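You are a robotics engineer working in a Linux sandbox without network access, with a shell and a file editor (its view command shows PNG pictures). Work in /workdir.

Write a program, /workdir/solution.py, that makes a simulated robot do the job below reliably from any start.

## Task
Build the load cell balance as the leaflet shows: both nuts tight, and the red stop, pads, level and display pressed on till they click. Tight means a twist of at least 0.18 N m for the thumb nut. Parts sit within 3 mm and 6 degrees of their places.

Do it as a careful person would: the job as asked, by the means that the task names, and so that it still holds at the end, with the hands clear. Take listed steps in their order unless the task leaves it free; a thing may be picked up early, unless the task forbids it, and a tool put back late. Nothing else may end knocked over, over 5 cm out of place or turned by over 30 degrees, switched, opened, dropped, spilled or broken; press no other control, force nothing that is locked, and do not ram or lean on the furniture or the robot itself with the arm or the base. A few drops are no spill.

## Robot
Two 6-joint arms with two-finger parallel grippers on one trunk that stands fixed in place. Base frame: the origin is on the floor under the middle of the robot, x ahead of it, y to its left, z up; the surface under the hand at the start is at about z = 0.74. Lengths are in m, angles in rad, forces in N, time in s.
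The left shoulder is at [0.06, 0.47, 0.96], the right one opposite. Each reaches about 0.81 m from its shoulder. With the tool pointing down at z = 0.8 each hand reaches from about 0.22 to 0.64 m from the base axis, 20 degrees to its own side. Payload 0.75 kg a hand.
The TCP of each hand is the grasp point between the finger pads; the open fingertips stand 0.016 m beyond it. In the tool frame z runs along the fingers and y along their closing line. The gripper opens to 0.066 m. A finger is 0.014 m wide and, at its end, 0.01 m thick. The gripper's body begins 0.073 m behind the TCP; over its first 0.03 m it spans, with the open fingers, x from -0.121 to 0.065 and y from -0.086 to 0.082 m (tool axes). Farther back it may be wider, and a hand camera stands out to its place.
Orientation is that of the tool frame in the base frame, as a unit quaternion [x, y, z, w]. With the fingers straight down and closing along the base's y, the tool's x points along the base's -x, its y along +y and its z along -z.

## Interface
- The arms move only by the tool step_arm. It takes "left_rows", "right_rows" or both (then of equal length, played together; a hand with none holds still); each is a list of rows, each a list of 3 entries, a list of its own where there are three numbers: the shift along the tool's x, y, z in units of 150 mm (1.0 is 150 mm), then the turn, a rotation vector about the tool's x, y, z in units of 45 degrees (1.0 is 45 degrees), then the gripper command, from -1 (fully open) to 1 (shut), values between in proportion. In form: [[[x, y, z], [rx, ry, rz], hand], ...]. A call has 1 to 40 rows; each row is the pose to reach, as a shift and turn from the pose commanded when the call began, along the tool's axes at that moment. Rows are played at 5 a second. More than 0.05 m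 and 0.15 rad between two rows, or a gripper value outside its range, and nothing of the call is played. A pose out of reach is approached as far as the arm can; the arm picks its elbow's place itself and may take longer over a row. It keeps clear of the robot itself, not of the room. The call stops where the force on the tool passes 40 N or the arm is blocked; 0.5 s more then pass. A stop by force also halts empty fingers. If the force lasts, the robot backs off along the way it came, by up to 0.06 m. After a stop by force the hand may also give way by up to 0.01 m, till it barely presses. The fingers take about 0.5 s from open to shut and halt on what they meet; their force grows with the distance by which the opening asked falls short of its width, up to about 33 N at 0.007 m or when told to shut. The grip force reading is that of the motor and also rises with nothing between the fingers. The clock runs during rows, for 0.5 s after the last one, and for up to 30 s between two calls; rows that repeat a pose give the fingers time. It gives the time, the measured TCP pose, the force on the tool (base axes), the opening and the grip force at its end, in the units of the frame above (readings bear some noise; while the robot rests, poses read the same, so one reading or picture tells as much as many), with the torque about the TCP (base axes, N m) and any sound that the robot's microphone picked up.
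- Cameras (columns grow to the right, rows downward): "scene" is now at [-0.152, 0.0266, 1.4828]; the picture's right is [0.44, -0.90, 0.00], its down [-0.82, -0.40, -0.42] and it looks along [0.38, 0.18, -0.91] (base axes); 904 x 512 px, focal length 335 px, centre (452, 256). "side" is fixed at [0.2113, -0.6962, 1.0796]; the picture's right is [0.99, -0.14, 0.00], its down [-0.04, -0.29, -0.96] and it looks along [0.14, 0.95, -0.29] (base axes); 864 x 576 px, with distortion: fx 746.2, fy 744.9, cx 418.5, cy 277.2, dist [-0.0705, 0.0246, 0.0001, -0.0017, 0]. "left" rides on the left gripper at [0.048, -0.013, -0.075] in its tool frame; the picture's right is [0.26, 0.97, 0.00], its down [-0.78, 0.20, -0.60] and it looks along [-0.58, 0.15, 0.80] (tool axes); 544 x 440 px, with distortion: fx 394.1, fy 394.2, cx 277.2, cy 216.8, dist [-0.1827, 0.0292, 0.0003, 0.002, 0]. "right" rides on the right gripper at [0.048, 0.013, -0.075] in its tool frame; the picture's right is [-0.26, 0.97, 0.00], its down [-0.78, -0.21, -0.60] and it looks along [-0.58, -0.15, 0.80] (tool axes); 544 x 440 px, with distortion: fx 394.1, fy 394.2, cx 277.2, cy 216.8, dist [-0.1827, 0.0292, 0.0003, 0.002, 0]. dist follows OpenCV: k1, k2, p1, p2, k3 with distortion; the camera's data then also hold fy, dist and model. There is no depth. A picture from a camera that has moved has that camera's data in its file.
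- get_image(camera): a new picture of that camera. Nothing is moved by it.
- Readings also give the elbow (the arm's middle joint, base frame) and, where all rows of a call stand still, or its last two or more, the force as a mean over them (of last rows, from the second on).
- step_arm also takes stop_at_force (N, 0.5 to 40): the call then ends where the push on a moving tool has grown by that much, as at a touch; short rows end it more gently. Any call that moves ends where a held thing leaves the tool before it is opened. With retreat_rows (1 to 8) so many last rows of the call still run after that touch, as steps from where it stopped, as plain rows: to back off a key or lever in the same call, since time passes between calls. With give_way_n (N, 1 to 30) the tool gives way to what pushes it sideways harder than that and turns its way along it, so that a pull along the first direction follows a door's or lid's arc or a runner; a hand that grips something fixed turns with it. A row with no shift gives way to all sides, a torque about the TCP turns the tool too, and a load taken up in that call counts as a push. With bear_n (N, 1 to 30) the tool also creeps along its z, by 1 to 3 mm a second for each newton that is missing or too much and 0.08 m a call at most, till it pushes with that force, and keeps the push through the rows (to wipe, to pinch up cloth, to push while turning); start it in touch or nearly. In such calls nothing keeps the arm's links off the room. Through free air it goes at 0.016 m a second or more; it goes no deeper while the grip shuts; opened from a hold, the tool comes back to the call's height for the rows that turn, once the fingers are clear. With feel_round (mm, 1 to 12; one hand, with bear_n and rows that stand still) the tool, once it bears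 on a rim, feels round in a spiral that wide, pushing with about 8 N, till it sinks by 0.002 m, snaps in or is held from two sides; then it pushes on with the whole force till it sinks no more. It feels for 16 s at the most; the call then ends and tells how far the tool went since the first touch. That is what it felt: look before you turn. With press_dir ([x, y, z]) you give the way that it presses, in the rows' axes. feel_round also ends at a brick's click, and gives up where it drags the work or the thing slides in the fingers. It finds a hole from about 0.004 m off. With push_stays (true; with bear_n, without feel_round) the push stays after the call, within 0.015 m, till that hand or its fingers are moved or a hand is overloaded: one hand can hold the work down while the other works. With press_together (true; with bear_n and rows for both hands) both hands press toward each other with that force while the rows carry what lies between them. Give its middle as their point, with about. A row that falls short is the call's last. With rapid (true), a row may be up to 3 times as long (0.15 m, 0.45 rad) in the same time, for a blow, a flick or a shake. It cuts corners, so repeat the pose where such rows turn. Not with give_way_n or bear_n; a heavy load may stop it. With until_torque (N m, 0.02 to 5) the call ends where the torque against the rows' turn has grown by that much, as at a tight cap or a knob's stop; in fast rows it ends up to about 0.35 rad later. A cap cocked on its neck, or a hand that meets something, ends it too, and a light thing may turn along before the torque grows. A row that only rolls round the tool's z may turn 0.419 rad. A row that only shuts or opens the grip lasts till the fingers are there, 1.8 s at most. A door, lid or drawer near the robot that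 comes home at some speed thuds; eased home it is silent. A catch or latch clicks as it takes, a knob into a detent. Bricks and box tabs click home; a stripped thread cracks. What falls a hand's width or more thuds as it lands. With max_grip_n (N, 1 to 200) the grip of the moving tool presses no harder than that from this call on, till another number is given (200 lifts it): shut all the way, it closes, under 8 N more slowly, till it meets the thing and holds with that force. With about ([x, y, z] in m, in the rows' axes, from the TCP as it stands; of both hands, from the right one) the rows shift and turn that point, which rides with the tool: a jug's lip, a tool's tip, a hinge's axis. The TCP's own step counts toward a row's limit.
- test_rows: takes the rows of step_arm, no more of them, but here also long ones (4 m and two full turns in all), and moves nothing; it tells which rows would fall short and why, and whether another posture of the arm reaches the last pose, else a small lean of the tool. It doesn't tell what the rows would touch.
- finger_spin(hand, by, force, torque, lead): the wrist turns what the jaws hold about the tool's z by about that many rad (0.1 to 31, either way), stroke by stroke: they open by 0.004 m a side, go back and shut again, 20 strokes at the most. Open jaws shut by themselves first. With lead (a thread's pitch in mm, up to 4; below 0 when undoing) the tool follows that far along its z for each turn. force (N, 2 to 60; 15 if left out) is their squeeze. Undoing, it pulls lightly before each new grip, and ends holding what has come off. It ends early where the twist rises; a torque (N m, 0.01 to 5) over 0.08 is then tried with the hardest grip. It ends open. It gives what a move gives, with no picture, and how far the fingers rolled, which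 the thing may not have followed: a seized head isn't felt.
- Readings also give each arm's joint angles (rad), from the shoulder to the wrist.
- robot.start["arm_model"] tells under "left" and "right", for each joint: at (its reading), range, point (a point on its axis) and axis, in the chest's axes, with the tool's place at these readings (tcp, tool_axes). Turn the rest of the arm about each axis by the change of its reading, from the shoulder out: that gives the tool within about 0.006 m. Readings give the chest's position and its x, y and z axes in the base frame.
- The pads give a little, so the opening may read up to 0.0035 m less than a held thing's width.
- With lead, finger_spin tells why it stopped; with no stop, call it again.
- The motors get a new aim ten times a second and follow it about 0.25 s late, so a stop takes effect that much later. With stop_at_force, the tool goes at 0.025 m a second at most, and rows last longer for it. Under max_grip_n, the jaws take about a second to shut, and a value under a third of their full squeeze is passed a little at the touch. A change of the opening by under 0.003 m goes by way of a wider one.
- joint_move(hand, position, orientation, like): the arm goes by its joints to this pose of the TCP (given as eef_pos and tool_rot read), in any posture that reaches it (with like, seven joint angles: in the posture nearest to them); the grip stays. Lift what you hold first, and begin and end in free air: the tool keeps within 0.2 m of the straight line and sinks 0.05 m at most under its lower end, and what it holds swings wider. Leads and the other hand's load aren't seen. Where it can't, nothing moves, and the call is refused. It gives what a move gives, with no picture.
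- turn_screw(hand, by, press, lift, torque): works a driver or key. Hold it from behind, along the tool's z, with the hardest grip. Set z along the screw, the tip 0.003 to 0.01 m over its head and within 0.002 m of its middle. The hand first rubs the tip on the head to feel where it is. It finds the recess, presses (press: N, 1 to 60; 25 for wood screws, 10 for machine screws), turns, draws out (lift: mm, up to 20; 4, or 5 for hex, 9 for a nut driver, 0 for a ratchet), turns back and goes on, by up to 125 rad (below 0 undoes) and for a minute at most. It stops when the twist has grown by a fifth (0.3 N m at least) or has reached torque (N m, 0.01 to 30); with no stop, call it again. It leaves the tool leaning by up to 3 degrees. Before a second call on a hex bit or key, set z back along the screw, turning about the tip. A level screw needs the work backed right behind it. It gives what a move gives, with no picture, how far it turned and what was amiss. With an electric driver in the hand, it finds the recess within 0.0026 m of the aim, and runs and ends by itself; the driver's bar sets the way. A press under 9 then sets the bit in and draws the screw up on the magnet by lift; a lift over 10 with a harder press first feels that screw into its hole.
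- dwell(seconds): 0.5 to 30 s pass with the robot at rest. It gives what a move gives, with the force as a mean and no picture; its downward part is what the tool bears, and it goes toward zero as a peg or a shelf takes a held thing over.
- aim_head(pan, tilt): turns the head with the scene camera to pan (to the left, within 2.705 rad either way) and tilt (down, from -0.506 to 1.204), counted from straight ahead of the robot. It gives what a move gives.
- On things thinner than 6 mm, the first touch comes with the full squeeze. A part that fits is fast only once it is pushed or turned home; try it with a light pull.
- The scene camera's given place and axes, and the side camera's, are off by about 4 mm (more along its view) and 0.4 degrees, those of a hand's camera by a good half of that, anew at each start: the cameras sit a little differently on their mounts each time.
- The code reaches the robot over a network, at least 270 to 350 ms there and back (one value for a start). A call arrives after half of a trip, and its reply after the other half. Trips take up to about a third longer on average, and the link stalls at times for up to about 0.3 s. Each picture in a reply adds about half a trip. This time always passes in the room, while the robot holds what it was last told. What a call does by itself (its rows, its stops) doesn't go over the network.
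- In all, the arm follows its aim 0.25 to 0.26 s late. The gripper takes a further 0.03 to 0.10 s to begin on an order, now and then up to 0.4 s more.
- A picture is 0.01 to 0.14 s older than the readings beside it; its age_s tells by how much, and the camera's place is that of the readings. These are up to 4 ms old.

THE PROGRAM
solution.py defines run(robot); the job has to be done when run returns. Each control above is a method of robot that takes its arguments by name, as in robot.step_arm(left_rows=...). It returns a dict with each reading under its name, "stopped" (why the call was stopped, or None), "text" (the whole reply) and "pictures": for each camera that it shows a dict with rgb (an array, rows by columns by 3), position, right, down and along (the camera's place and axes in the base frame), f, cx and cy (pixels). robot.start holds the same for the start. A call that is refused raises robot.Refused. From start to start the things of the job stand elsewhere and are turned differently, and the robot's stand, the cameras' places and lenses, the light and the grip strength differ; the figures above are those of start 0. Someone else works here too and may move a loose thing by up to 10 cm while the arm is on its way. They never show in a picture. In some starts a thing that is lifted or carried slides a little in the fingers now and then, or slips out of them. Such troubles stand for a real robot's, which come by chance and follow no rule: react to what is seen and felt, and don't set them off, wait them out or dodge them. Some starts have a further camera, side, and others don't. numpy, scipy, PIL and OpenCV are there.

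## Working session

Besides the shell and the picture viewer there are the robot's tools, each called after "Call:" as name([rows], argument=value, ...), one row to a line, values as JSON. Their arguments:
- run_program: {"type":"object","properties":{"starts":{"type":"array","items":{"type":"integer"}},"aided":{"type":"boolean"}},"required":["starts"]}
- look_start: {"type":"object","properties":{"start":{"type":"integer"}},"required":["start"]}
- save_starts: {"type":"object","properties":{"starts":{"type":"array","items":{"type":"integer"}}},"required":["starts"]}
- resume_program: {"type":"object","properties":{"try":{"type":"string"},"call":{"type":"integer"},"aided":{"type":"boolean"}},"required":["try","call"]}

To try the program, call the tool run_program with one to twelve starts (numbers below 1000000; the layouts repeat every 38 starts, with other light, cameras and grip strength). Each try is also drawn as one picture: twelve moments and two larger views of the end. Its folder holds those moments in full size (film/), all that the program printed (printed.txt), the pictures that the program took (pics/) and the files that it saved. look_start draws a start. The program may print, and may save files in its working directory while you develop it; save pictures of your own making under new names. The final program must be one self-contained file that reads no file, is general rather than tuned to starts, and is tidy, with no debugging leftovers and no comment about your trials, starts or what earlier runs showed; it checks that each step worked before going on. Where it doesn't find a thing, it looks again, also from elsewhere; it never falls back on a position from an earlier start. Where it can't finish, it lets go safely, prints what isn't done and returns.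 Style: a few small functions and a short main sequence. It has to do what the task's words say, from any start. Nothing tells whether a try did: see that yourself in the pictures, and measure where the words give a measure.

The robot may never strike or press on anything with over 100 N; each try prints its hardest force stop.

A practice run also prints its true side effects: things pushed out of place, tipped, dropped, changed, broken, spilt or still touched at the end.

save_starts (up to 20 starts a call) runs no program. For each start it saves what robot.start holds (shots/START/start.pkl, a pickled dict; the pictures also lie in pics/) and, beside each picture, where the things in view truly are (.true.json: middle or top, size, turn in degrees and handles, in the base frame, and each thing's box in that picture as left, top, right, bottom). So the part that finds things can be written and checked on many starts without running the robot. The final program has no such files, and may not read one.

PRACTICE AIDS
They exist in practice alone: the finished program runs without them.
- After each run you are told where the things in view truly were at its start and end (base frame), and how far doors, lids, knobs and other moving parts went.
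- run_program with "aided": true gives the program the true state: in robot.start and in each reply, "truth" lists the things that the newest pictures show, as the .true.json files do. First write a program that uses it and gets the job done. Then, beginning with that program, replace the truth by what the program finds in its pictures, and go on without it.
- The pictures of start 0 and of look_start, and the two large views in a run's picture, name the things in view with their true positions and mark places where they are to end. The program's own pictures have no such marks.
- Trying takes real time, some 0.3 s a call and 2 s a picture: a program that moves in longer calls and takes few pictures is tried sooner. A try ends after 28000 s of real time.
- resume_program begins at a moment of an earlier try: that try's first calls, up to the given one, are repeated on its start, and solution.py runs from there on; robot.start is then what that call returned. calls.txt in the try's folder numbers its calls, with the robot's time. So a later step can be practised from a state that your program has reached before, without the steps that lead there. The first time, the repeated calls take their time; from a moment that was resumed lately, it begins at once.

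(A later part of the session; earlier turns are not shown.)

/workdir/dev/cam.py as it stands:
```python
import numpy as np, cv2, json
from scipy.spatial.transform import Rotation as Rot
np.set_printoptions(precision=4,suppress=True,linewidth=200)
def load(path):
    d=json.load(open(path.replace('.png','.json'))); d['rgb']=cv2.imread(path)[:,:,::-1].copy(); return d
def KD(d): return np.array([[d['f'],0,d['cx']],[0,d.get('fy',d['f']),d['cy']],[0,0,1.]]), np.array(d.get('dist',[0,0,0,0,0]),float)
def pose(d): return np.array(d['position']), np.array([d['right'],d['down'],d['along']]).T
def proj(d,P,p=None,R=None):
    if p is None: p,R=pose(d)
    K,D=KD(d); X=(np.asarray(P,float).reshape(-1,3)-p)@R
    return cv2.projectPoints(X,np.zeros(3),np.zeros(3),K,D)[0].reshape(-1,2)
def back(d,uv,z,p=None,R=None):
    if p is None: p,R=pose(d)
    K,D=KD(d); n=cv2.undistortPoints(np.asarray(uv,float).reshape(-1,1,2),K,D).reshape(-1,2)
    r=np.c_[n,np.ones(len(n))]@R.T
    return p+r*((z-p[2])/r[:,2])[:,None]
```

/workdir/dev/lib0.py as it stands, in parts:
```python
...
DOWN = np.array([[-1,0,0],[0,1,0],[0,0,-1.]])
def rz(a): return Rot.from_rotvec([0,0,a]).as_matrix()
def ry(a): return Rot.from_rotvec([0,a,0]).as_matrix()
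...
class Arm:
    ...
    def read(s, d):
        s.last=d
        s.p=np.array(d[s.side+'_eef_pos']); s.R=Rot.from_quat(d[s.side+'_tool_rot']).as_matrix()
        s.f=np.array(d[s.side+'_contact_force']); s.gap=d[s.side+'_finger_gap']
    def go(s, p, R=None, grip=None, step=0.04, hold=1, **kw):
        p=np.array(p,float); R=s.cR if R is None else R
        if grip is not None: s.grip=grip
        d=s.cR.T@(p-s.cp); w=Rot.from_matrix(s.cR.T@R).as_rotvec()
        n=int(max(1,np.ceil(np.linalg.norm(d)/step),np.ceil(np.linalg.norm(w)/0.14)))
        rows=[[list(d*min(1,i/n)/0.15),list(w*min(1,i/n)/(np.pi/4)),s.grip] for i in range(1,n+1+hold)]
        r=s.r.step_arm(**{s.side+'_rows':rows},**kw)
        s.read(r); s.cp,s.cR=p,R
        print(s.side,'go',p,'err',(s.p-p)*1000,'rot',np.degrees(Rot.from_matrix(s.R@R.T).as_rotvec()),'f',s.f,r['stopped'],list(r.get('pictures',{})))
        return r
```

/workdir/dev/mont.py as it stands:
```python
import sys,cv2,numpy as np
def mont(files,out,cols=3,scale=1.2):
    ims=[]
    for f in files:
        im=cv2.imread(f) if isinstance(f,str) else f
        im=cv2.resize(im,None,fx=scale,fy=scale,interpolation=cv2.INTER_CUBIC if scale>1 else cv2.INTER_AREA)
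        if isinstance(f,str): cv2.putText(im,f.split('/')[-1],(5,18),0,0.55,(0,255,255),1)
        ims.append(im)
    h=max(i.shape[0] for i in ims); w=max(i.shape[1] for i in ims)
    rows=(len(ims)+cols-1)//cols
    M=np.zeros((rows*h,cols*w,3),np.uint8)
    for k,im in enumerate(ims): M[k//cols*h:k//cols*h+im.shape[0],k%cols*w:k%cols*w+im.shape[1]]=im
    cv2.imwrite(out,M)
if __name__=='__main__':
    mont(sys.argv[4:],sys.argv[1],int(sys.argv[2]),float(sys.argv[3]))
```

View /tmp/a.png

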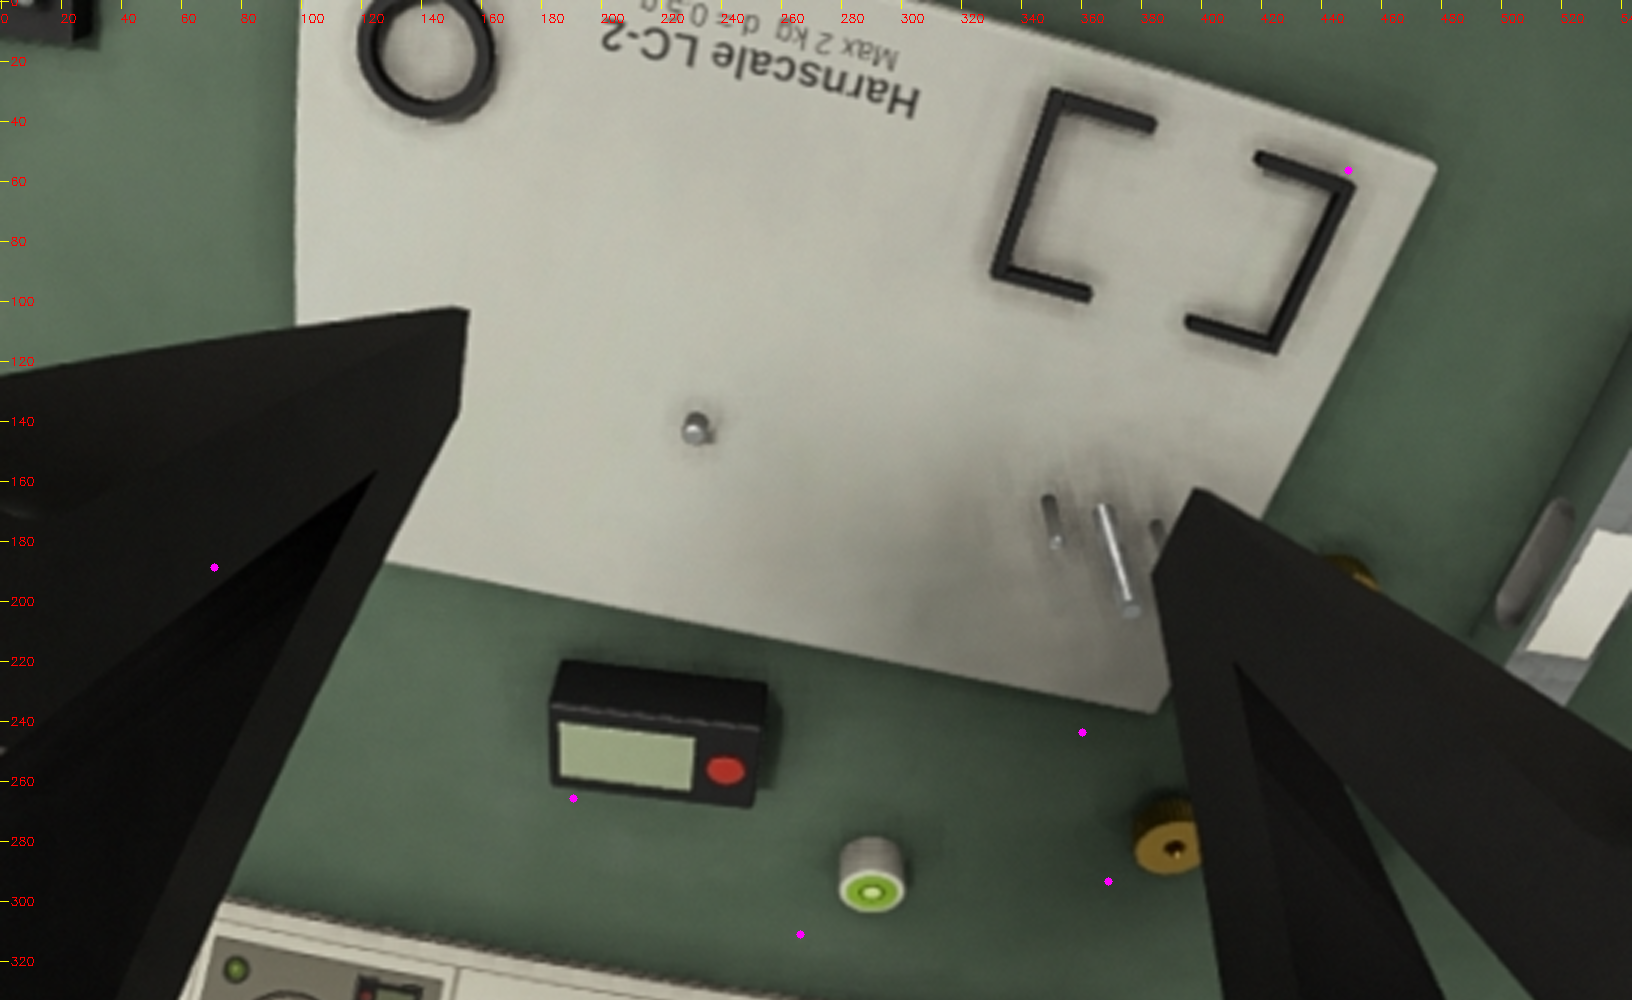

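```bash
cd /workdir; python3 - <<'E'
import sys; sys.path.insert(0,'dev')
from cam import *
from scipy.optimize import least_squares
d=load('runs/005_start0/pics/029_left.png')
p0,R0=pose(d)
def f(x):
    p=p0+x[:3]; R=Rot.from_rotvec(x[3:]).as_matrix()@R0
    P=[(0.28,0.255,0.748),(0.45,0.255,0.748),(0.547,0.193,0.756),(0.503,0.285,0.754),(0.497,0.113,0.762)]
    U=[(478.5,54),(385,237),(290.3,297),(391,282),(217.5,251)]
    r=list((proj(d,P,p,R)-U).ravel())
    B=back(d,[(99,0),(97.5,100),(128,186.5),(315,0)],0.748,p,R)
    r+=[(B[0,1]-.005)*1300,(B[1,1]-.005)*1300,(B[2,0]-.45)*1300,(B[3,0]-.28)*1300]
    return r
s=least_squares(f,np.zeros(6)); x=s.x; print(x[:3]*1000,np.degrees(x[3:]),s.fun)
p=p0+x[:3]; R=Rot.from_rotvec(x[3:]).as_matrix()@R0
c=np.array([.365,.13,0])
for n,u,z in [('peg foot',(231.5,140.5),.748),('pin foot',(349,166),.748),('stud foot',(367,170),.748),('pin2',(385,174),.748),('stud top',(376.5,203),.796),('ring',(141.5,17),.751),
  ('b1',(350,29),.752),('b2',(451,61),.752),('b3',(424,117),.754),('b4',(329,91),.754),('b5',(385,40),.752),('b6',(417,51),.752),('ringL',(119,14),.752),('ringLi',(127,14),.752)]:
    print(n,(back(d,[u],z,p,R)[0]-c)*1000)
E
```

```text
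[-14.2178  -7.0763  -4.9505] [-1.8295 -4.5126 -1.4242] [ 0.819  -0.4495 -0.9353 -2.1505 -0.1901  0.1779  0.2192  0.3787 -0.1008  3.2072  0.4153 -0.3612  1.7129 -1.4742]
peg foot [ 23.8027 -23.098  748.    ]
pin foot [ 23.9214  69.1407 748.    ]
stud foot [ 23.8444  84.1372 748.    ]
pin2 [ 23.7164  99.4726 748.    ]
stud top [ 19.4085  81.1955 796.    ]
ring [-54.1081 -94.5924 751.    ]
b1 [-75.3526  34.7615 752.    ]
b2 [-74.8094 106.2093 752.    ]
b3 [-32.4168 104.9921 754.    ]
b4 [-32.9464  34.0811 754.    ]
b5 [-74.8166  58.4568 752.    ]
b6 [-74.1094  81.2567 752.    ]
ringL [ -53.9658 -109.2196  752.    ]
ringLi [ -54.7781 -103.9183  752.    ]
```

```bash
cd /workdir; cat > dev/truth.py <<'E'
import json,glob
def things(s):
    th={}
    for f in glob.glob(f'/workdir/shots/{s%38}/pics/*.true.json'):
        for t in json.load(open(f))['things']: th[(t['name'],tuple(t['centre']))]=t
    return list(th.values())
def get(s,name): return [t for t in things(s) if t['name']==name]
E
python3 - <<'E'
import sys; sys.path.insert(0,'dev')
from truth import *
import numpy as np
SL=np.array([.06,.47]);SR=np.array([.06,-.47])
def dd(p): return np.linalg.norm(p-SL),np.linalg.norm(p-SR)
for s in range(38):
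    b=get(s,'balance base')
    out=f'{s:2d} '
    if b:
        c=np.array(b[0]['centre'][:2]); out+=f'{c} '
        for n,o in [('stud',(.022,.084)),('stud2',(.022,-.024)),('padfar',(.067,-.024)),('disp',(-.054,.07)),('lev',(-.055,-.095))]:
            l,r=dd(c+o); out+=f'{n} {l:.3f}/{r:.3f} '
    far=[]
    for t in things(s):
        if t['name'] in('blue spacer','bar load cell','pan carrier','round pan','overload stop','thumb nut','bubble level','display module','pan pad'):
            l,r=dd(np.array(t['centre'][:2]))
            if min(l,r)>0.6: far.append(f"{t['name'].split()[-1]}:{min(l,r):.3f}")
    print(out,far)
E
```

```text
 0 [0.365 0.13 ] stud 0.415/0.758 stud2 0.489/0.662 padfar 0.520/0.686 disp 0.369/0.715 lev 0.502/0.563  ['pad:0.634']
 1 [0.415 0.03 ] stud 0.519/0.695 stud2 0.598/0.607 padfar 0.627/0.636 disp 0.477/0.645 lev 0.613/0.504  ['level:0.601', 'module:0.657', 'pad:0.610', 'pad:0.634']
 2  ['level:0.618', 'module:0.653', 'pad:0.695', 'pad:0.629']
 3 [ 0.415 -0.02 ] stud 0.554/0.654 stud2 0.637/0.569 padfar 0.665/0.600 disp 0.517/0.601 lev 0.657/0.465  ['stop:0.608', 'level:0.651', 'module:0.661']
 4 [ 0.415 -0.02 ] stud 0.554/0.654 stud2 0.637/0.569 padfar 0.665/0.600 disp 0.517/0.601 lev 0.657/0.465  ['module:0.650', 'pad:0.643', 'pad:0.642', 'pad:0.605', 'pad:0.604']
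 5 [0.415 0.03 ] stud 0.519/0.695 stud2 0.598/0.607 padfar 0.627/0.636 disp 0.477/0.645 lev 0.613/0.504  ['nut:0.667', 'level:0.668', 'module:0.646', 'pad:0.715', 'pad:0.616']
 6 [ 0.415 -0.02 ] stud 0.554/0.654 stud2 0.637/0.569 padfar 0.665/0.600 disp 0.517/0.601 lev 0.657/0.465  ['nut:0.679', 'nut:0.629', 'module:0.660', 'pad:0.614', 'pad:0.671']
 7 [0.415 0.08 ] stud 0.486/0.738 stud2 0.560/0.647 padfar 0.591/0.674 disp 0.439/0.689 lev 0.570/0.545  ['nut:0.623', 'level:0.604', 'module:0.685']
 8 [0.365 0.08 ] stud 0.448/0.713 stud2 0.528/0.619 padfar 0.557/0.644 disp 0.407/0.669 lev 0.546/0.519  ['nut:0.621', 'pad:0.627', 'pad:0.620', 'pad:0.680']
 9 [0.415 0.08 ] stud 0.486/0.738 stud2 0.560/0.647 padfar 0.591/0.674 disp 0.439/0.689 lev 0.570/0.545  ['stop:0.629', 'module:0.680']
10 [ 0.365 -0.07 ] stud 0.561/0.584 stud2 0.652/0.498 padfar 0.676/0.529 disp 0.533/0.533 lev 0.682/0.394  ['stop:0.681', 'nut:0.612', 'module:0.606', 'pad:0.605']
11 [0.415 0.08 ] stud 0.486/0.738 stud2 0.560/0.647 padfar 0.591/0.674 disp 0.439/0.689 lev 0.570/0.545  ['spacer:0.614', 'nut:0.652', 'level:0.614', 'module:0.678']
12  ['stop:0.612', 'module:0.670']
13  ['pan:0.614', 'stop:0.614', 'pad:0.642', 'pad:0.619']
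14 [0.365 0.03 ] stud 0.483/0.669 stud2 0.568/0.577 padfar 0.595/0.604 disp 0.447/0.623 lev 0.591/0.476  ['nut:0.637', 'module:0.609', 'pad:0.653', 'pad:0.698']
15 [ 0.415 -0.02 ] stud 0.554/0.654 stud2 0.637/0.569 padfar 0.665/0.600 disp 0.517/0.601 lev 0.657/0.465  ['spacer:0.680', 'module:0.626', 'pad:0.646']
16 [ 0.415 -0.02 ] stud 0.554/0.654 stud2 0.637/0.569 padfar 0.665/0.600 disp 0.517/0.601 lev 0.657/0.465  ['module:0.678', 'pad:0.692']
17 [0.415 0.08 ] stud 0.486/0.738 stud2 0.560/0.647 padfar 0.591/0.674 disp 0.439/0.689 lev 0.570/0.545  ['pad:0.615']
18  ['module:0.638', 'pad:0.687', 'pad:0.628']
19 [0.365 0.13 ] stud 0.415/0.758 stud2 0.489/0.662 padfar 0.520/0.686 disp 0.369/0.715 lev 0.502/0.563  ['pad:0.643']
20 [0.415 0.08 ] stud 0.486/0.738 stud2 0.560/0.647 padfar 0.591/0.674 disp 0.439/0.689 lev 0.570/0.545  ['spacer:0.616', 'module:0.668']
21 [ 0.465 -0.02 ] stud 0.589/0.684 stud2 0.668/0.603 padfar 0.698/0.636 disp 0.547/0.627 lev 0.682/0.499  ['stop:0.692', 'module:0.659']
22 [0.465 0.03 ] stud 0.556/0.723 stud2 0.631/0.639 padfar 0.662/0.670 disp 0.510/0.669 lev 0.639/0.535  ['pan:0.600', 'stop:0.659', 'level:0.655', 'module:0.696', 'pad:0.619', 'pad:0.692']
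23 [0.415 0.08 ] stud 0.486/0.738 stud2 0.560/0.647 padfar 0.591/0.674 disp 0.439/0.689 lev 0.570/0.545  ['spacer:0.609', 'module:0.654']
24 [ 0.415 -0.02 ] stud 0.554/0.654 stud2 0.637/0.569 padfar 0.665/0.600 disp 0.517/0.601 lev 0.657/0.465  ['stop:0.673', 'level:0.616', 'module:0.632', 'pad:0.639']
25 [0.415 0.08 ] stud 0.486/0.738 stud2 0.560/0.647 padfar 0.591/0.674 disp 0.439/0.689 lev 0.570/0.545  ['module:0.667', 'pad:0.601', 'pad:0.668', 'pad:0.675']
26 [0.465 0.03 ] stud 0.556/0.723 stud2 0.631/0.639 padfar 0.662/0.670 disp 0.510/0.669 lev 0.639/0.535  ['nut:0.625', 'nut:0.698', 'pad:0.681', 'pad:0.621']
27 [0.415 0.18 ] stud 0.430/0.825 stud2 0.491/0.731 padfar 0.526/0.755 disp 0.373/0.780 lev 0.488/0.631  ['pan:0.627', 'module:0.608', 'pad:0.629']
28 [0.415 0.08 ] stud 0.486/0.738 stud2 0.560/0.647 padfar 0.591/0.674 disp 0.439/0.689 lev 0.570/0.545  ['nut:0.703', 'module:0.677']
29 [0.365 0.08 ] stud 0.448/0.713 stud2 0.528/0.619 padfar 0.557/0.644 disp 0.407/0.669 lev 0.546/0.519  ['pad:0.607', 'pad:0.648']
30 [0.465 0.08 ] stud 0.525/0.764 stud2 0.595/0.677 padfar 0.628/0.707 disp 0.475/0.712 lev 0.598/0.574  ['pan:0.622', 'stop:0.665', 'level:0.612', 'pad:0.665']
31 [ 0.415 -0.02 ] stud 0.554/0.654 stud2 0.637/0.569 padfar 0.665/0.600 disp 0.517/0.601 lev 0.657/0.465  ['nut:0.609', 'nut:0.612', 'module:0.624', 'pad:0.648', 'pad:0.726']
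32 [0.415 0.03 ] stud 0.519/0.695 stud2 0.598/0.607 padfar 0.627/0.636 disp 0.477/0.645 lev 0.613/0.504  ['spacer:0.691', 'nut:0.651', 'module:0.619', 'pad:0.612', 'pad:0.724']
33 [0.415 0.08 ] stud 0.486/0.738 stud2 0.560/0.647 padfar 0.591/0.674 disp 0.439/0.689 lev 0.570/0.545  ['spacer:0.630', 'stop:0.719', 'level:0.615', 'module:0.681', 'pad:0.629']
34 [0.365 0.13 ] stud 0.415/0.758 stud2 0.489/0.662 padfar 0.520/0.686 disp 0.369/0.715 lev 0.502/0.563  []
35 [0.415 0.03 ] stud 0.519/0.695 stud2 0.598/0.607 padfar 0.627/0.636 disp 0.477/0.645 lev 0.613/0.504  ['nut:0.600', 'module:0.649', 'pad:0.662']
36  ['module:0.627', 'pad:0.694', 'pad:0.631']
37 [ 0.365 -0.07 ] stud 0.561/0.584 stud2 0.652/0.498 padfar 0.676/0.529 disp 0.533/0.533 lev 0.682/0.394  ['nut:0.626', 'pad:0.635', 'pad:0.602', 'pad:0.617']
```

```bash
cd /workdir && cat > dev/e3.py <<'E'
LOG=[]
def run(robot):
    L=Arm(robot,'left'); R=Arm(robot,'right')
    base=[t for t in robot.start['truth'] if t['name']=='balance base'][0]
    c=np.array(base['centre']); c[2]=0.748
    rng=np.random.default_rng(1)
    def log(A,tag,pic):
        d={k:v for k,v in A.last.items() if k.startswith(A.side) or k=='time'}
        d.update(side=A.side,cp=A.cp.copy(),cR=A.cR.copy(),tag=tag)
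        if pic: d['pic']=robot.get_image(camera=A.side)['pictures'][A.side]
        LOG.append(d)
    R.go([0.33,-0.35,1.0],DOWN)
    for A,sg in ((L,1),(R,-1)):
        S=np.array([.06,.47*sg,.96]); n=0
        A.go([0.35,0.15*sg,0.95],DOWN)
        while n<22:
            yaw=rng.uniform(-1.5,1.5)-sg*0.5; lean=rng.uniform(0,0.4)*(n%2); 
            p=c+[rng.uniform(-.09,.03),rng.uniform(-.1,.1),rng.uniform(0.10,0.2)]
            h=np.arctan2(*(p-S)[[1,0]])+rng.uniform(-.5,.5)
            Rm=rz(h)@ry(-lean)@rz(-h)@rz(yaw)@DOWN
            if np.linalg.norm(p-0.2*Rm[:,2]-S)>0.595: continue
            A.go(p,Rm); log(A,'view',True); n+=1
        h=-sg*0.9
        p=S+[0.54*np.cos(h),0.54*np.sin(h),0]; p[2]=0.85
        Rm=rz(h*0.5)@DOWN
        A.go(p,Rm); log(A,'s',True)
        for ax in (np.array([0,0,1.]),np.array([np.cos(h),np.sin(h),0]),np.array([-np.sin(h),np.cos(h),0])):
            for k,dv in enumerate([2,4,6,8,10,12,10,8,6,4,2,0,-2,-4,-6,-8,-10,-12,-10,-8,-6,-4,-2,0]):
                A.go(p+ax*dv/1000,Rm,hold=0); log(A,'s',k in(5,17))
        for k in range(3):
            A.read(robot.dwell(seconds=1.0)); log(A,'dw',False)
        A.go([0.33,0.35*sg,1.0],DOWN)
    pickle.dump((LOG,robot.start['arm_model'],robot.start['truth']),open('log.pkl','wb'))
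E
sed -i 's/^        print(s.side/        if 0: print(s.side/' dev/lib0.py
cat dev/lib0.py dev/e3.py > solution.py
```

```text
(no output)
```

Call:
run_program(starts=[14], aided=true)

```text
start 14: the program ran to its end; ended at 331 s after 259 calls; force stops 0; side effects: none; picture: runs/006_start14/film.png
truly, at the start (base frame, m): blue spacer middle [0.552, 0.23, 0.746], turned -12.0 degrees; bar load cell middle [0.336, 0.262, 0.765], turned -96.0 degrees; blue spacer middle [0.431, 0.251, 0.746], turned -20.0 degrees; pan carrier middle [0.283, -0.237, 0.748], turned -14.0 degrees; round pan middle [0.46, -0.225, 0.753], turned 30.0 degrees; overload stop middle [0.432, 0.181, 0.746], turned 111.0 degrees; thumb nut middle [0.598, 0.129, 0.747], turned -36.0 degrees; thumb nut middle [0.418, 0.41, 0.747], turned -103.0 degrees; bubble level middle [0.499, 0.068, 0.748], turned -98.0 degrees; display module middle [0.536, -0.09, 0.751], turned -178.0 degrees; pan pad middle [0.588, 0.086, 0.749], turned -78.0 degrees; pan pad middle [0.583, -0.007, 0.749], turned -171.0 degrees; pan pad middle [0.275, 0.195, 0.749], turned -62.0 degrees; pan pad middle [0.526, 0.175, 0.749], turned 153.0 degrees; balance base middle [0.365, 0.03, 0.768], turned -90.0 degrees; yellow tipped slug middle [0.35, -0.41, 0.76], turned 0.0 degrees
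truly, at the end (base frame, m): blue spacer middle [0.552, 0.23, 0.746], turned -12.0 degrees; bar load cell middle [0.336, 0.262, 0.765], turned -96.0 degrees; blue spacer middle [0.431, 0.251, 0.746], turned -20.0 degrees; pan carrier middle [0.283, -0.237, 0.748], turned -14.0 degrees; round pan middle [0.46, -0.225, 0.753], turned 30.0 degrees; overload stop middle [0.432, 0.181, 0.746], turned 111.0 degrees; thumb nut middle [0.598, 0.129, 0.747], turned -36.0 degrees; thumb nut middle [0.418, 0.41, 0.747], turned -103.0 degrees; bubble level middle [0.499, 0.068, 0.748], turned -98.0 degrees; display module middle [0.536, -0.09, 0.751], turned -178.0 degrees; pan pad middle [0.588, 0.086, 0.749], turned -78.0 degrees; pan pad middle [0.583, -0.007, 0.749], turned -171.0 degrees; pan pad middle [0.275, 0.195, 0.749], turned -62.0 degrees; pan pad middle [0.526, 0.175, 0.749], turned 153.0 degrees; yellow tipped slug middle [0.35, -0.41, 0.76], turned 0.0 degrees; green tipped slug middle [0.305, -0.41, 0.76], turned 0.0 degrees
```

```bash
cd /workdir; ls runs runs/*start14
```

```text
runs:
003_start6
004_start6
005_start0
006_start14

runs/006_start14:
calls.txt
film
film.png
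log.pkl
pics
printed.txt
solution.py
```

```bash
cd /workdir; cat > dev/kin0.py <<'E'
import numpy as np
from scipy.spatial.transform import Rotation as Rot
np.set_printoptions(precision=4,suppress=True,linewidth=220)
IDX=[0,1,3,4,5,6]
class Kin:
    def __init__(s,m):
        s.at=np.array(m['at'])[IDX]; s.pt=np.array(m['point'])[IDX]+[0,0,.96]; s.ax=np.array(m['axis'])[IDX]
        s.ax/=np.linalg.norm(s.ax,axis=1)[:,None]
        s.tcp=np.array(m['tcp'])+[0,0,.96]; s.R=Rot.from_matrix(np.array(m['tool_axes']).T).as_matrix()
    def fk(s,q):
        R=np.eye(3); t=np.zeros(3); A=[];P=[]
        for i in range(6):
            A.append(R@s.ax[i]); P.append(R@s.pt[i]+t)
            Ri=Rot.from_rotvec(s.ax[i]*(q[i]-s.at[i])).as_matrix()
            t=t+R@(s.pt[i]-Ri@s.pt[i]); R=R@Ri
        p=R@s.tcp+t; A=np.array(A); P=np.array(P)
        return p,R@s.R,np.vstack([np.cross(A,p-P).T,A.T])
    def ik(s,p,R,q):
        q=np.array(q,float)
        for _ in range(30):
            p1,R1,J=s.fk(q); e=np.r_[p-p1,Rot.from_matrix(R@R1.T).as_rotvec()]
            q+=np.linalg.solve(J.T@J+1e-7*np.eye(6),J.T@e)
        return q
E
python3 - <<'E'
import sys,pickle; sys.path.insert(0,'dev')
from kin0 import *
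LOG,am,tr=pickle.load(open('runs/006_start14/log.pkl','rb'))
K={s:Kin(am[s]) for s in am}
for d in LOG:
    s=d['side']
    if s!='left': continue
    q=np.array(d[s+'_joint angles'])[IDX]; p,R,J=K[s].fk(q)
    pm=np.array(d[s+'_eef_pos'])
    qc=K[s].ik(d['cp'],d['cR'],q)
    tau=J.T@np.r_[d[s+'_contact_force'],d[s+'_torque']]
    print(d['tag'][:2],np.round((pm-p)*1000,1),np.round((pm-d['cp'])*1000,1),'q',np.round(q*1000).astype(int),'e',np.round((qc-q)*1000).astype(int),'tau',np.round(tau,2))
E
```

```text
vi [ 0.  -0.4  0.5] [ 4.1 -1.9  7. ] q [ 983  337 1712   -9 1082  524] e [  2   6  15   9 -10  -4] tau [-0.15 -2.06 -1.99 -0.13 -0.29 -0.01]
vi [-0.1 -0.   0.2] [-0.6  1.4  1.4] q [1091  894  609  -14 1478 1569] e [-2  6 -7  8 -2  2] tau [-0.03  3.25  5.43  0.09  4.59 -0.  ]
vi [-0.2 -0.  -0.1] [  0.4   2.4 -15.5] q [1061  695 1239  -10 1234   58] e [  0 -32   3  10   3  -9] tau [-0.02  0.13 -3.13  0.   -2.69  0.03]
vi [-0.4  0.3 -0.6] [-1.6  1.4  1.3] q [1030  780  906  -61 1361 -351] e [ -4  13 -18  10   8  -5] tau [-0.32  2.39  5.35  0.08  3.95 -0.  ]
vi [-0.2 -0.3 -0.2] [ 2.8 -0.9  3.6] q [1047  846  881  -12 1408 1925] e [ 0 -1 14 13 -7  6] tau [ 0.11 -1.76 -1.08  0.03 -0.12 -0.03]
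vi [-0.1  0.1  0.2] [  0.1   0.8 -11.9] q [ 935  496 1410  -28 1222  497] e [ -2 -30   8   8  -6 -10] tau [ 0.09 -0.16 -4.35 -0.11 -3.07 -0.05]
vi [ 0.5  0.2 -0.2] [1.8 0.9 1.4] q [ 948  724  997  -12 1419  724] e [-2  2  2 12 -2  0] tau [-0.5   2.22  5.13 -0.22  3.57  0.  ]
vi [-0.2 -0.1 -0.3] [ -0.3   1.4 -11.4] q [ 958  415 1735 -182  714 -476] e [ -2 -26   4  12  -3 -13] tau [ 0.32  0.22 -3.81 -0.04 -2.28  0.05]
vi [-0.2 -0.5  0.4] [-0.3  1.1  3.1] q [ 860  478 1297   -9 1367 -564] e [-1  7 -2  9 -5 -4] tau [ 0.21  1.72  4.77  0.03  2.87 -0.02]
vi [-0.1  0.2  0.2] [0.  3.8 1.5] q [ 932  499 1281   -5 1361 -251] e [  3  10 -13   5   1   7] tau [ 0.31  1.34  4.44  0.05  3.1  -0.02]
vi [ 0.3 -0.1  0.1] [-0.4 -0.7  2.6] q [ 845  497 1522   -9 1119 -503] e [ -5   6  -2   8  -1 -12] tau [-0.06 -1.73 -2.66  0.07 -1.05  0.03]
vi [-0.1  0.1 -0.3] [-0.7  2.2  1.6] q [ 995  571 1220  117 1021 1428] e [-3  7 -4 16 -7 -8] tau [ 0.17  1.36  4.46 -0.09  3.09  0.  ]
vi [ 0.3  0.2 -0.2] [  1.9   0.6 -12.1] q [ 988  494 1398  -10 1278 -681] e [  0 -33  13   9  -8 -14] tau [-0.1  -0.83 -4.39  0.06 -2.85  0.03]
vi [ 0.5 -0.1  0.6] [1.1 2.4 2.1] q [ 956  634 1168   84 1108 1525] e [  1   4   0   9 -10   0] tau [ 0.04  1.93  4.67 -0.08  3.21  0.01]
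vi [-0.2  0.1 -0.4] [2.5 1.4 2.6] q [1131  956  641   -9 1541 2115] e [ 2  6 -1 10 -2  5] tau [ 0.1   3.1   5.54  0.05  4.69 -0.06]
vi [0.1 0.3 0.1] [ -0.2   0.7 -15.3] q [1056  642 1150  -10 1328 1154] e [ -5 -34   7  13  -3 -11] tau [ 0.5  -0.83 -4.69  0.09 -3.52  0.01]
vi [ 0.1 -0.2 -0.5] [-0.8  1.2  2.1] q [1000  801  873  -10 1471  764] e [-4  7 -5 11 -5 -9] tau [0.44 2.55 5.54 0.2  4.16 0.02]
vi [ 0.3 -0.3  0.5] [  2.2   3.8 -17.7] q [1089  705 1168  -17 1222 -572] e [  3 -35   2  10  -1  -5] tau [-0.05  0.21 -3.27 -0.13 -2.83 -0.01]
vi [-0.1 -0.3  0.3] [  0.4   0.2 -12.7] q [ 899  578 1278   -9 1311 1812] e [ -2 -31   8  10  -3  -1] tau [ 0.12 -0.85 -4.66 -0.05 -3.38 -0.06]
vi [-0.1 -0.2 -0.3] [  2.7   3.3 -12.1] q [1066  503 1553   84  927 1093] e [  4 -25   3  14  -2  -6] tau [-0.35 -0.   -3.88 -0.08 -2.53 -0.01]
vi [ 0.1  0.3 -0.5] [ -1.9   3.8 -14.8] q [ 998  461 1508   -7 1208  518] e [ -2 -27  -7   7  -1  -5] tau [-0.    2.84  2.25  0.09  0.23  0.04]
vi [0.1 0.2 0.2] [  1.3   2.  -10. ] q [ 993  393 1766  -63  848 1922] e [  1 -26   5  11   1  -3] tau [-0.05  0.1  -3.78 -0.05 -2.32  0.02]
s [ 0.4 -0.  -0.1] [-1.1  2.5  3.2] q [ 901  756 1100   -5 1285  456] e [ -1  16 -19   5   4  -7] tau [-0.03  2.1   5.21  0.    3.48  0.01]
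s [-0.  -0.3 -0.1] [0.1 2.  2.7] q [ 899  759 1089   -5 1293  454] e [  1  11 -11   5   1  -5] tau [-0.18  2.73  5.59 -0.06  3.53 -0.03]
s [ 0.  -0.4 -0.4] [0.5 1.4 1.9] q [ 899  759 1084   -5 1297  454] e [ 1  9 -8  5  2 -5] tau [ 0.62  2.3   5.1   0.26  3.3  -0.01]
s [-0.3 -0.1 -0.8] [0.2 1.7 0.1] q [ 899  759 1082   -5 1300  454] e [ 1  6 -9  5  4 -5] tau [0.18 1.52 3.82 0.09 2.53 0.01]
s [-0.  -0.5  0.4] [-0.3  2.2 -0.9] q [ 899  761 1079   -5 1309  454] e [ 1  2 -9  5  0 -5] tau [-0.11  1.56  4.21 -0.02  2.89  0.01]
s [-0.2 -0.3  0.3] [-0.5  2.5 -2.5] q [ 899  761 1077   -5 1312  454] e [  1   0 -10   5   2  -5] tau [0.37 2.41 4.24 0.14 2.49 0.03]
s [-0.  -0.2  0.3] [-0.3  2.6 -3. ] q [ 899  761 1072   -5 1319  454] e [ 1 -2 -8  5  0 -5] tau [-0.41  2.17  4.4  -0.09  2.77  0.05]
s [-0.2 -0.   0.1] [-0.1  2.3 -0.6] q [ 899  761 1070   -5 1319  454] e [ 1  0 -3  5 -5 -5] tau [-0.14  1.15  3.1  -0.02  2.33 -0.01]
s [-0.2 -0.2 -0.2] [0.3 1.5 1.6] q [ 899  761 1068   -5 1318  454] e [ 1  2  2  5 -9 -5] tau [-0.47  0.5   2.48 -0.15  2.1   0.05]
s [-0.6 -0.  -0.4] [1.1 0.3 3.4] q [ 899  761 1068   -5 1309  454] e [ 1  4  5  5 -5 -5] tau [ 0.11 -1.58 -1.16  0.07 -0.15  0.01]
s [-0.2 -0.5 -0.1] [ 1.5 -0.2  5.2] q [ 899  761 1070   -5 1306  454] e [ 1  7  6  5 -7 -5] tau [-0.33 -0.85  0.22 -0.11  0.75 -0.01]
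s [0.5 0.5 0.1] [ 1.9 -0.7  6.3] q [ 901  763 1070   -5 1300  454] e [-1  7  8  5 -6 -5] tau [ 0.07 -1.19  0.03  0.06  0.73  0.01]
s [0.6 0.4 0.4] [ 1.9 -0.5  5.9] q [ 901  768 1070   -5 1299  454] e [ -1   4  11   5 -10  -5] tau [-0.14 -1.05  0.43 -0.05  1.01 -0.  ]
s [ 0.4  0.7 -0.3] [ 2.2 -1.   6.3] q [ 901  768 1073   -5 1290  454] e [-1  7 10  5 -6 -5] tau [ 0.17 -2.05 -1.91  0.08 -0.6  -0.  ]
s [ 0.3  0.5 -0.4] [ 2.3 -1.3  7.6] q [ 901  768 1075   -5 1286  454] e [-1  9 11  5 -7 -5] tau [ 0.12 -2.51 -1.95  0.04 -0.43 -0.01]
s [ 0.8  0.4 -0. ] [ 2.6 -1.2  7.8] q [ 901  771 1077   -5 1283  454] e [-1  9 11  5 -8 -5] tau [ 0.04 -1.93 -1.57  0.04 -0.35  0.01]
s [ 1.1 -0.2  0.4] [ 2.9 -1.8  7.5] q [ 901  775 1079   -5 1278  454] e [-1  7 11  5 -8 -5] tau [ 0.39 -2.23 -2.07  0.14 -0.67  0.03]
s [ 0.5  0.3 -0.2] [ 2.6 -1.7  8. ] q [ 901  775 1082   -5 1271  454] e [-1 10 11  5 -6 -5] tau [ 0.32 -2.61 -2.37  0.14 -0.76 -0.  ]
s [0.3 0.3 0. ] [ 2.5 -1.8  6.5] q [ 901  782 1082   -5 1267  454] e [-1  5 13  5 -7 -5] tau [ 0.07 -2.07 -1.43  0.05 -0.18  0.05]
s [0.6 0.4 0.4] [ 2.6 -1.5  4.3] q [ 901  782 1084   -5 1265  454] e [-1  3  9  5  0 -5] tau [-0.35 -0.75 -0.29 -0.1   0.02  0.01]
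s [0.7 0.3 0.2] [ 2.2 -1.   2.1] q [ 901  782 1084   -5 1269  454] e [-1  0  6  5  1 -5] tau [ 0.61 -0.58 -0.16  0.19  0.   -0.04]
s [ 0.7  0.5 -0.2] [ 2.  -0.5 -0.3] q [ 901  782 1084   -5 1271  454] e [-1 -2  4  5  4 -5] tau [-0.07 -0.98 -1.14 -0.03 -0.68  0.01]
s [ 0.4  0.3 -0.3] [ 0.7  0.6 -2.4] q [ 901  782 1084   -5 1279  454] e [-1 -5  2  5  0 -5] tau [-0.31  1.07  2.39 -0.09  1.5  -0.01]
s [ 0.4  0.4 -0.3] [ 0.2  1.3 -4.4] q [ 901  782 1084   -5 1283  454] e [-1 -7 -1  5  1 -5] tau [0.17 1.63 2.63 0.09 1.41 0.04]
s [ 0.6  0.4 -0.6] [-0.1  2.  -6.1] q [ 901  782 1082   -5 1290  454] e [ -1 -10  -1   5  -1  -5] tau [-0.05  1.98  3.14 -0.01  1.72  0.  ]
s [0.9 0.1 0.3] [ 0.2  1.7 -2.3] q [ 901  784 1068   -5 1299  454] e [-1 -3 -3  5 -3 -5] tau [-0.14  2.16  4.37  0.05  2.75  0.02]
s [0.8 0.4 0.3] [0.6 1.2 1.7] q [ 901  784 1054   -5 1304  454] e [-1  5 -4  5  0 -5] tau [-0.42  2.44  5.07 -0.14  3.28  0.  ]
s [ 0.8  0.1 -0.1] [0.4 1.4 2.6] q [ 901  787 1044   -5 1309  454] e [ -1  10 -10   5   2  -5] tau [-0.04  1.9   5.12  0.02  3.61  0.03]
s [ 0.3  0.7 -0.3] [0.2 1.6 3. ] q [ 901  796 1025   -5 1318  454] e [-1 10 -7  5  1 -5] tau [-0.2   2.43  5.32 -0.05  3.59 -0.02]
s [ 0.6  0.3 -0.5] [0.4 1.2 2. ] q [ 901  806 1009   -5 1325  454] e [-1  9 -8  5  1 -5] tau [0.04 2.77 5.62 0.06 3.72 0.03]
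s [0.6 0.3 0.2] [0.4 1.3 2.4] q [ 901  815  993   -5 1332  454] e [-1  8 -8  5  2 -5] tau [ 0.03  1.87  5.05  0.02  3.67 -0.01]
s [ 0.5  0.5 -0.3] [ 1.8 -0.5  2.5] q [ 901  815  991   -5 1332  454] e [-1  0 10  5 -6 -5] tau [-0.33 -0.17  0.75 -0.1   0.8   0.03]
s [0.6 0.3 0.1] [ 1.4  0.1 -1.8] q [ 901  815 1007   -5 1325  454] e [-1 -9 11  5 -6 -5] tau [ 0.09 -2.22 -3.5   0.01 -2.05  0.03]
s [0.9 0.1 0.7] [ 1.   0.7 -5.8] q [ 901  815 1023   -5 1318  454] e [ -1 -18  11   5  -7  -5] tau [-0.4  -1.61 -3.84 -0.16 -2.62  0.02]
s [ 0.6  0.4 -0.6] [  0.5   1.2 -10. ] q [ 901  813 1037   -5 1311  454] e [ -1 -24  13   5  -7  -5] tau [-0.11 -1.51 -4.06 -0.01 -2.85  0.01]
s [ 0.7  0.4 -0.2] [  0.6   1.2 -13.1] q [ 901  813 1049   -5 1304  454] e [ -1 -32  16   5  -8  -5] tau [ 0.4  -0.99 -4.42  0.15 -3.42  0.03]
s [ 0.4  0.4 -0.6] [  0.1   1.5 -16.3] q [ 901  812 1061   -5 1299  454] e [ -1 -40  20   5 -10  -5] tau [-0.42 -1.08 -4.99 -0.14 -3.83  0.02]
s [0.7 0.3 0.4] [  0.2   1.6 -16.1] q [ 901  805 1077   -5 1292  454] e [ -1 -41  19   5 -10  -5] tau [-0.05 -0.99 -5.31 -0.   -4.15  0.02]
s [ 0.3  0.6 -0.1] [ -0.3   2.1 -15.5] q [ 901  794 1094   -5 1285  454] e [ -1 -38  17   5 -10  -5] tau [-0.63 -1.26 -5.15 -0.26 -3.83 -0.03]
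s [0.5 0.2 0.3] [ -0.3   2.  -15.3] q [ 901  785 1112   -5 1276  454] e [ -1 -36  13   5  -8  -5] tau [ 0.1  -0.99 -5.12  0.04 -3.86  0.02]
s [0.6 0.3 0.1] [ -0.3   2.1 -15.5] q [ 901  777 1127   -5 1269  454] e [ -1 -36  13   5  -7  -5] tau [-0.01 -0.81 -4.92 -0.03 -3.77  0.02]
s [ 0.7  0.  -0.2] [ -0.4   2.1 -15.5] q [ 901  768 1143   -5 1262  454] e [ -1 -35  11   5  -7  -5] tau [ 0.11 -1.14 -4.91  0.03 -3.56 -0.01]
s [0.5 0.2 0.7] [ -0.7   2.5 -16. ] q [ 901  761 1161   -5 1251  454] e [ -1 -35   7   5  -2  -5] tau [ 0.04 -0.91 -4.9   0.03 -3.59 -0.  ]
s [ 0.5  0.3 -0.2] [ -2.1   4.3 -15.8] q [ 901  759 1161   -5 1253  454] e [ -1 -26  -7   5   2  -5] tau [ 0.19  1.71  0.75  0.08 -0.27  0.02]
s [0.5 0.2 0. ] [ -1.9   3.9 -12.5] q [ 901  759 1150   -5 1258  454] e [ -1 -18 -10   5   4  -5] tau [-0.26  3.24  3.39 -0.02  1.27  0.01]
s [0.4 0.4 0. ] [-1.1  3.1 -8. ] q [ 901  759 1134   -5 1265  454] e [ -1 -10  -9   5   3  -5] tau [0.32 2.79 3.93 0.16 1.98 0.05]
s [ 0.4  0.3 -0.1] [-0.9  2.7 -4.4] q [ 901  759 1121   -5 1272  454] e [ -1  -3 -10   5   3  -5] tau [0.2  2.55 4.27 0.08 2.38 0.03]
s [0.8 0.4 0.1] [-0.1  2.2 -0.2] q [ 901  759 1107   -5 1279  454] e [ -1   5 -11   5   3  -5] tau [-0.18  2.28  4.81 -0.05  3.03 -0.01]
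s [ 0.4  0.7 -0.5] [0.5 1.3 2.5] q [ 901  764 1086   -5 1288  454] e [-1  8 -5  5  1 -5] tau [ 0.49  2.24  5.21  0.16  3.44 -0.02]
s [ 0.1 -0.1 -0.1] [0.3 0.6 2.4] q [ 897  766 1084   -5 1290  452] e [-1  6 -3  5 -1 -7] tau [0.24 1.28 4.29 0.08 3.15 0.  ]
s [-0.1  0.5 -0.8] [-0.3  0.2  2.3] q [ 895  766 1082   -5 1290  449] e [-2  6 -1  5 -1 -7] tau [ 0.23  2.6   5.4   0.07  3.44 -0.01]
s [-0.1 -0.6  0.4] [-0.1  0.1  2.4] q [ 890  768 1082   -5 1292  443] e [-1  5 -2  5 -3 -5] tau [ 0.36  0.26  2.38  0.08  2.03 -0.04]
s [ 0.5 -0.4  0.5] [0.2 0.  2.5] q [ 887  768 1082   -5 1292  440] e [-2  5 -2  5 -3 -6] tau [-0.03  1.13  3.06  0.02  2.11  0.02]
s [ 0.5  0.4 -0.1] [-0.2 -0.2  2.5] q [ 885  768 1080   -5 1292  436] e [-4  5  0  5 -3 -5] tau [-0.14  1.78  4.7  -0.05  3.24  0.  ]
s [ 0.4  0.3 -0.3] [0.2 0.1 2.3] q [ 880  768 1080   -5 1292  433] e [-2  5  0  5 -2 -6] tau [0.24 0.53 2.4  0.06 1.85 0.01]
s [0.6 0.3 0.5] [2.  1.4 2.3] q [ 880  770 1079   -5 1292  433] e [ 1  3  1  5 -3 -2] tau [-0.44  0.52  1.78 -0.17  1.31 -0.02]
s [ 0.2 -0.2  0.7] [2.  1.1 2.5] q [ 883  770 1079   -5 1292  435] e [ 2  3  1  5 -3 -1] tau [-0.27  1.49  3.49 -0.12  2.34 -0.01]
s [-0.1  0.1  0. ] [1.9 0.9 2.4] q [ 887  770 1077   -5 1292  438] e [ 2  3  3  5 -3  0] tau [-0.24  0.98  3.52 -0.14  2.57 -0.09]
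s [0.2 0.2 0.1] [2.5 1.1 2.5] q [ 890  770 1077   -5 1292  440] e [ 3  2  4  5 -3  2] tau [-0.8  -0.02  1.51 -0.28  1.32 -0.01]
s [ 0.5 -0.2  0. ] [2.4 1.1 2.4] q [ 894  770 1077   -5 1295  445] e [ 2  2  4  5 -6  0] tau [-0.    1.75  4.16 -0.04  2.75 -0.02]
s [ 0.4  0.3 -0. ] [1.9 0.8 2.4] q [ 899  771 1075   -5 1295  449] e [ 1  1  6  5 -6  0] tau [ 0.34  0.58  2.63  0.14  2.07 -0.02]
s [0.4 0.1 0.1] [2.3 0.8 2.5] q [ 902  771 1075   -5 1295  454] e [ 2  1  6  5 -6 -1] tau [-0.18  0.24  2.48 -0.07  2.08 -0.01]
s [ 0.  -0.1  0.1] [1.8 0.5 2.5] q [ 906  771 1075   -5 1295  459] e [ 1  1  6  5 -6 -3] tau [-0.14 -0.67  0.27 -0.03  0.6  -0.03]
s [-0.5 -0.1 -0.1] [1.7 0.4 2.3] q [ 909  771 1075   -5 1293  461] e [ 2  2  5  5 -4 -1] tau [-0.3  -1.25 -1.6  -0.1  -0.71 -0.01]
s [-0.   0.4 -0.1] [2.1 0.9 2.3] q [ 913  771 1075   -5 1293  464] e [ 2  2  5  5 -4  0] tau [ 0.09 -0.44  0.15  0.1   0.4   0.02]
s [-0.5  0.1 -0.6] [1.9 0.8 1.8] q [ 916  771 1075   -5 1293  468] e [ 2  2  5  5 -4  0] tau [-0.44 -0.79 -0.66 -0.14 -0.15  0.01]
s [-0.1  0.1 -0.6] [2.1 0.8 1.8] q [ 920  771 1075   -5 1293  471] e [ 2  2  5  5 -3  0] tau [-0.04 -1.    0.07 -0.01  0.63 -0.02]
s [ 0.4  0.7 -0.8] [ 0.3 -0.6  1.6] q [ 922  771 1075   -5 1293  471] e [-4  2  5  5 -4 -3] tau [-0.07 -0.92 -0.71  0.01 -0.11  0.05]
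s [-0.5 -0.3 -0.1] [ 0.2 -0.6  1.2] q [ 916  773 1075   -5 1293  469] e [-1  0  5  5 -4 -5] tau [-0.02  0.6   1.72  0.04  1.23  0.04]
s [ 0.  -0.1 -0.1] [ 0.4 -0.7  1.2] q [ 913  773 1075   -5 1293  466] e [-2  0  5  5 -4 -6] tau [0.19 0.96 2.24 0.09 1.43 0.02]
s [ 0.2 -0.1 -0. ] [ 0.8 -0.6  1.3] q [ 909  773 1075   -5 1293  463] e [-2 -1  6  5 -4 -7] tau [ 0.1  -0.32  1.4   0.05  1.36  0.03]
s [ 0.1  0.3 -0.2] [ 0.4 -0.5  1.1] q [ 906  773 1075   -5 1293  461] e [-2 -1  6  5 -4 -8] tau [-0.02 -1.13 -0.64  0.03  0.07  0.03]
s [ 0.2  0.4 -0.3] [ 0.6 -0.3  1. ] q [ 902  773 1075   -5 1293  456] e [-2 -1  6  5 -4 -7] tau [0.22 0.67 2.08 0.07 1.41 0.02]
dw [ 0.   0.  -0.3] [ 0.8 -0.3  1. ] q [ 901  773 1075   -5 1293  456] e [-1 -1  6  5 -4 -7] tau [0.31 0.84 2.1  0.17 1.38 0.02]
dw [-0.2  0.5 -0.9] [ 0.9 -0.3  1. ] q [ 901  773 1073   -5 1293  456] e [-1 -1  8  5 -4 -7] tau [0.24 0.86 1.8  0.09 1.11 0.03]
dw [0.1 0.3 0.2] [ 1.1 -0.3  1. ] q [ 901  775 1073   -5 1293  456] e [-1 -3  8  5 -4 -7] tau [-0.15  0.27  1.4  -0.05  1.07  0.05]
```

```bash
cd /workdir; python3 - <<'E'
import sys,pickle,cv2; sys.path.insert(0,'dev')
from mont import mont
import numpy as np
LOG,am,tr=pickle.load(open('runs/006_start14/log.pkl','rb'))
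ims=[d['pic']['rgb'][:,:,::-1].copy() for d in LOG if 'pic' in d]
print(len(ims))
mont(ims[0:12]+ims[28:40],'/tmp/a.png',6,0.55)
im=cv2.imread('runs/005_start0/pics/022_left.png')[30:140,240:370]
im2=cv2.imread('runs/005_start0/pics/034_left.png')[0:170,200:350]
im3=cv2.imread('runs/005_start0/pics/031_left.png')[90:150,260:320]
im4=cv2.imread('runs/005_start0/pics/050_right.png')[30:130,220:420]
M=np.zeros((1000,1500,3),np.uint8)
def put(im,s,x,y):
    i=cv2.resize(im,None,fx=s,fy=s,interpolation=cv2.INTER_CUBIC); M[y:y+i.shape[0],x:x+i.shape[1]]=i
put(im,5,0,0); put(im2,3.4,660,0); put(im3,5,1180,0); put(im4,4,0,590)
put(cv2.imread('runs/005_start0/pics/013_left.png')[60:170,220:350],3.6,820,590)
cv2.imwrite('/tmp/b.png',M)
E
```

```text
58
```

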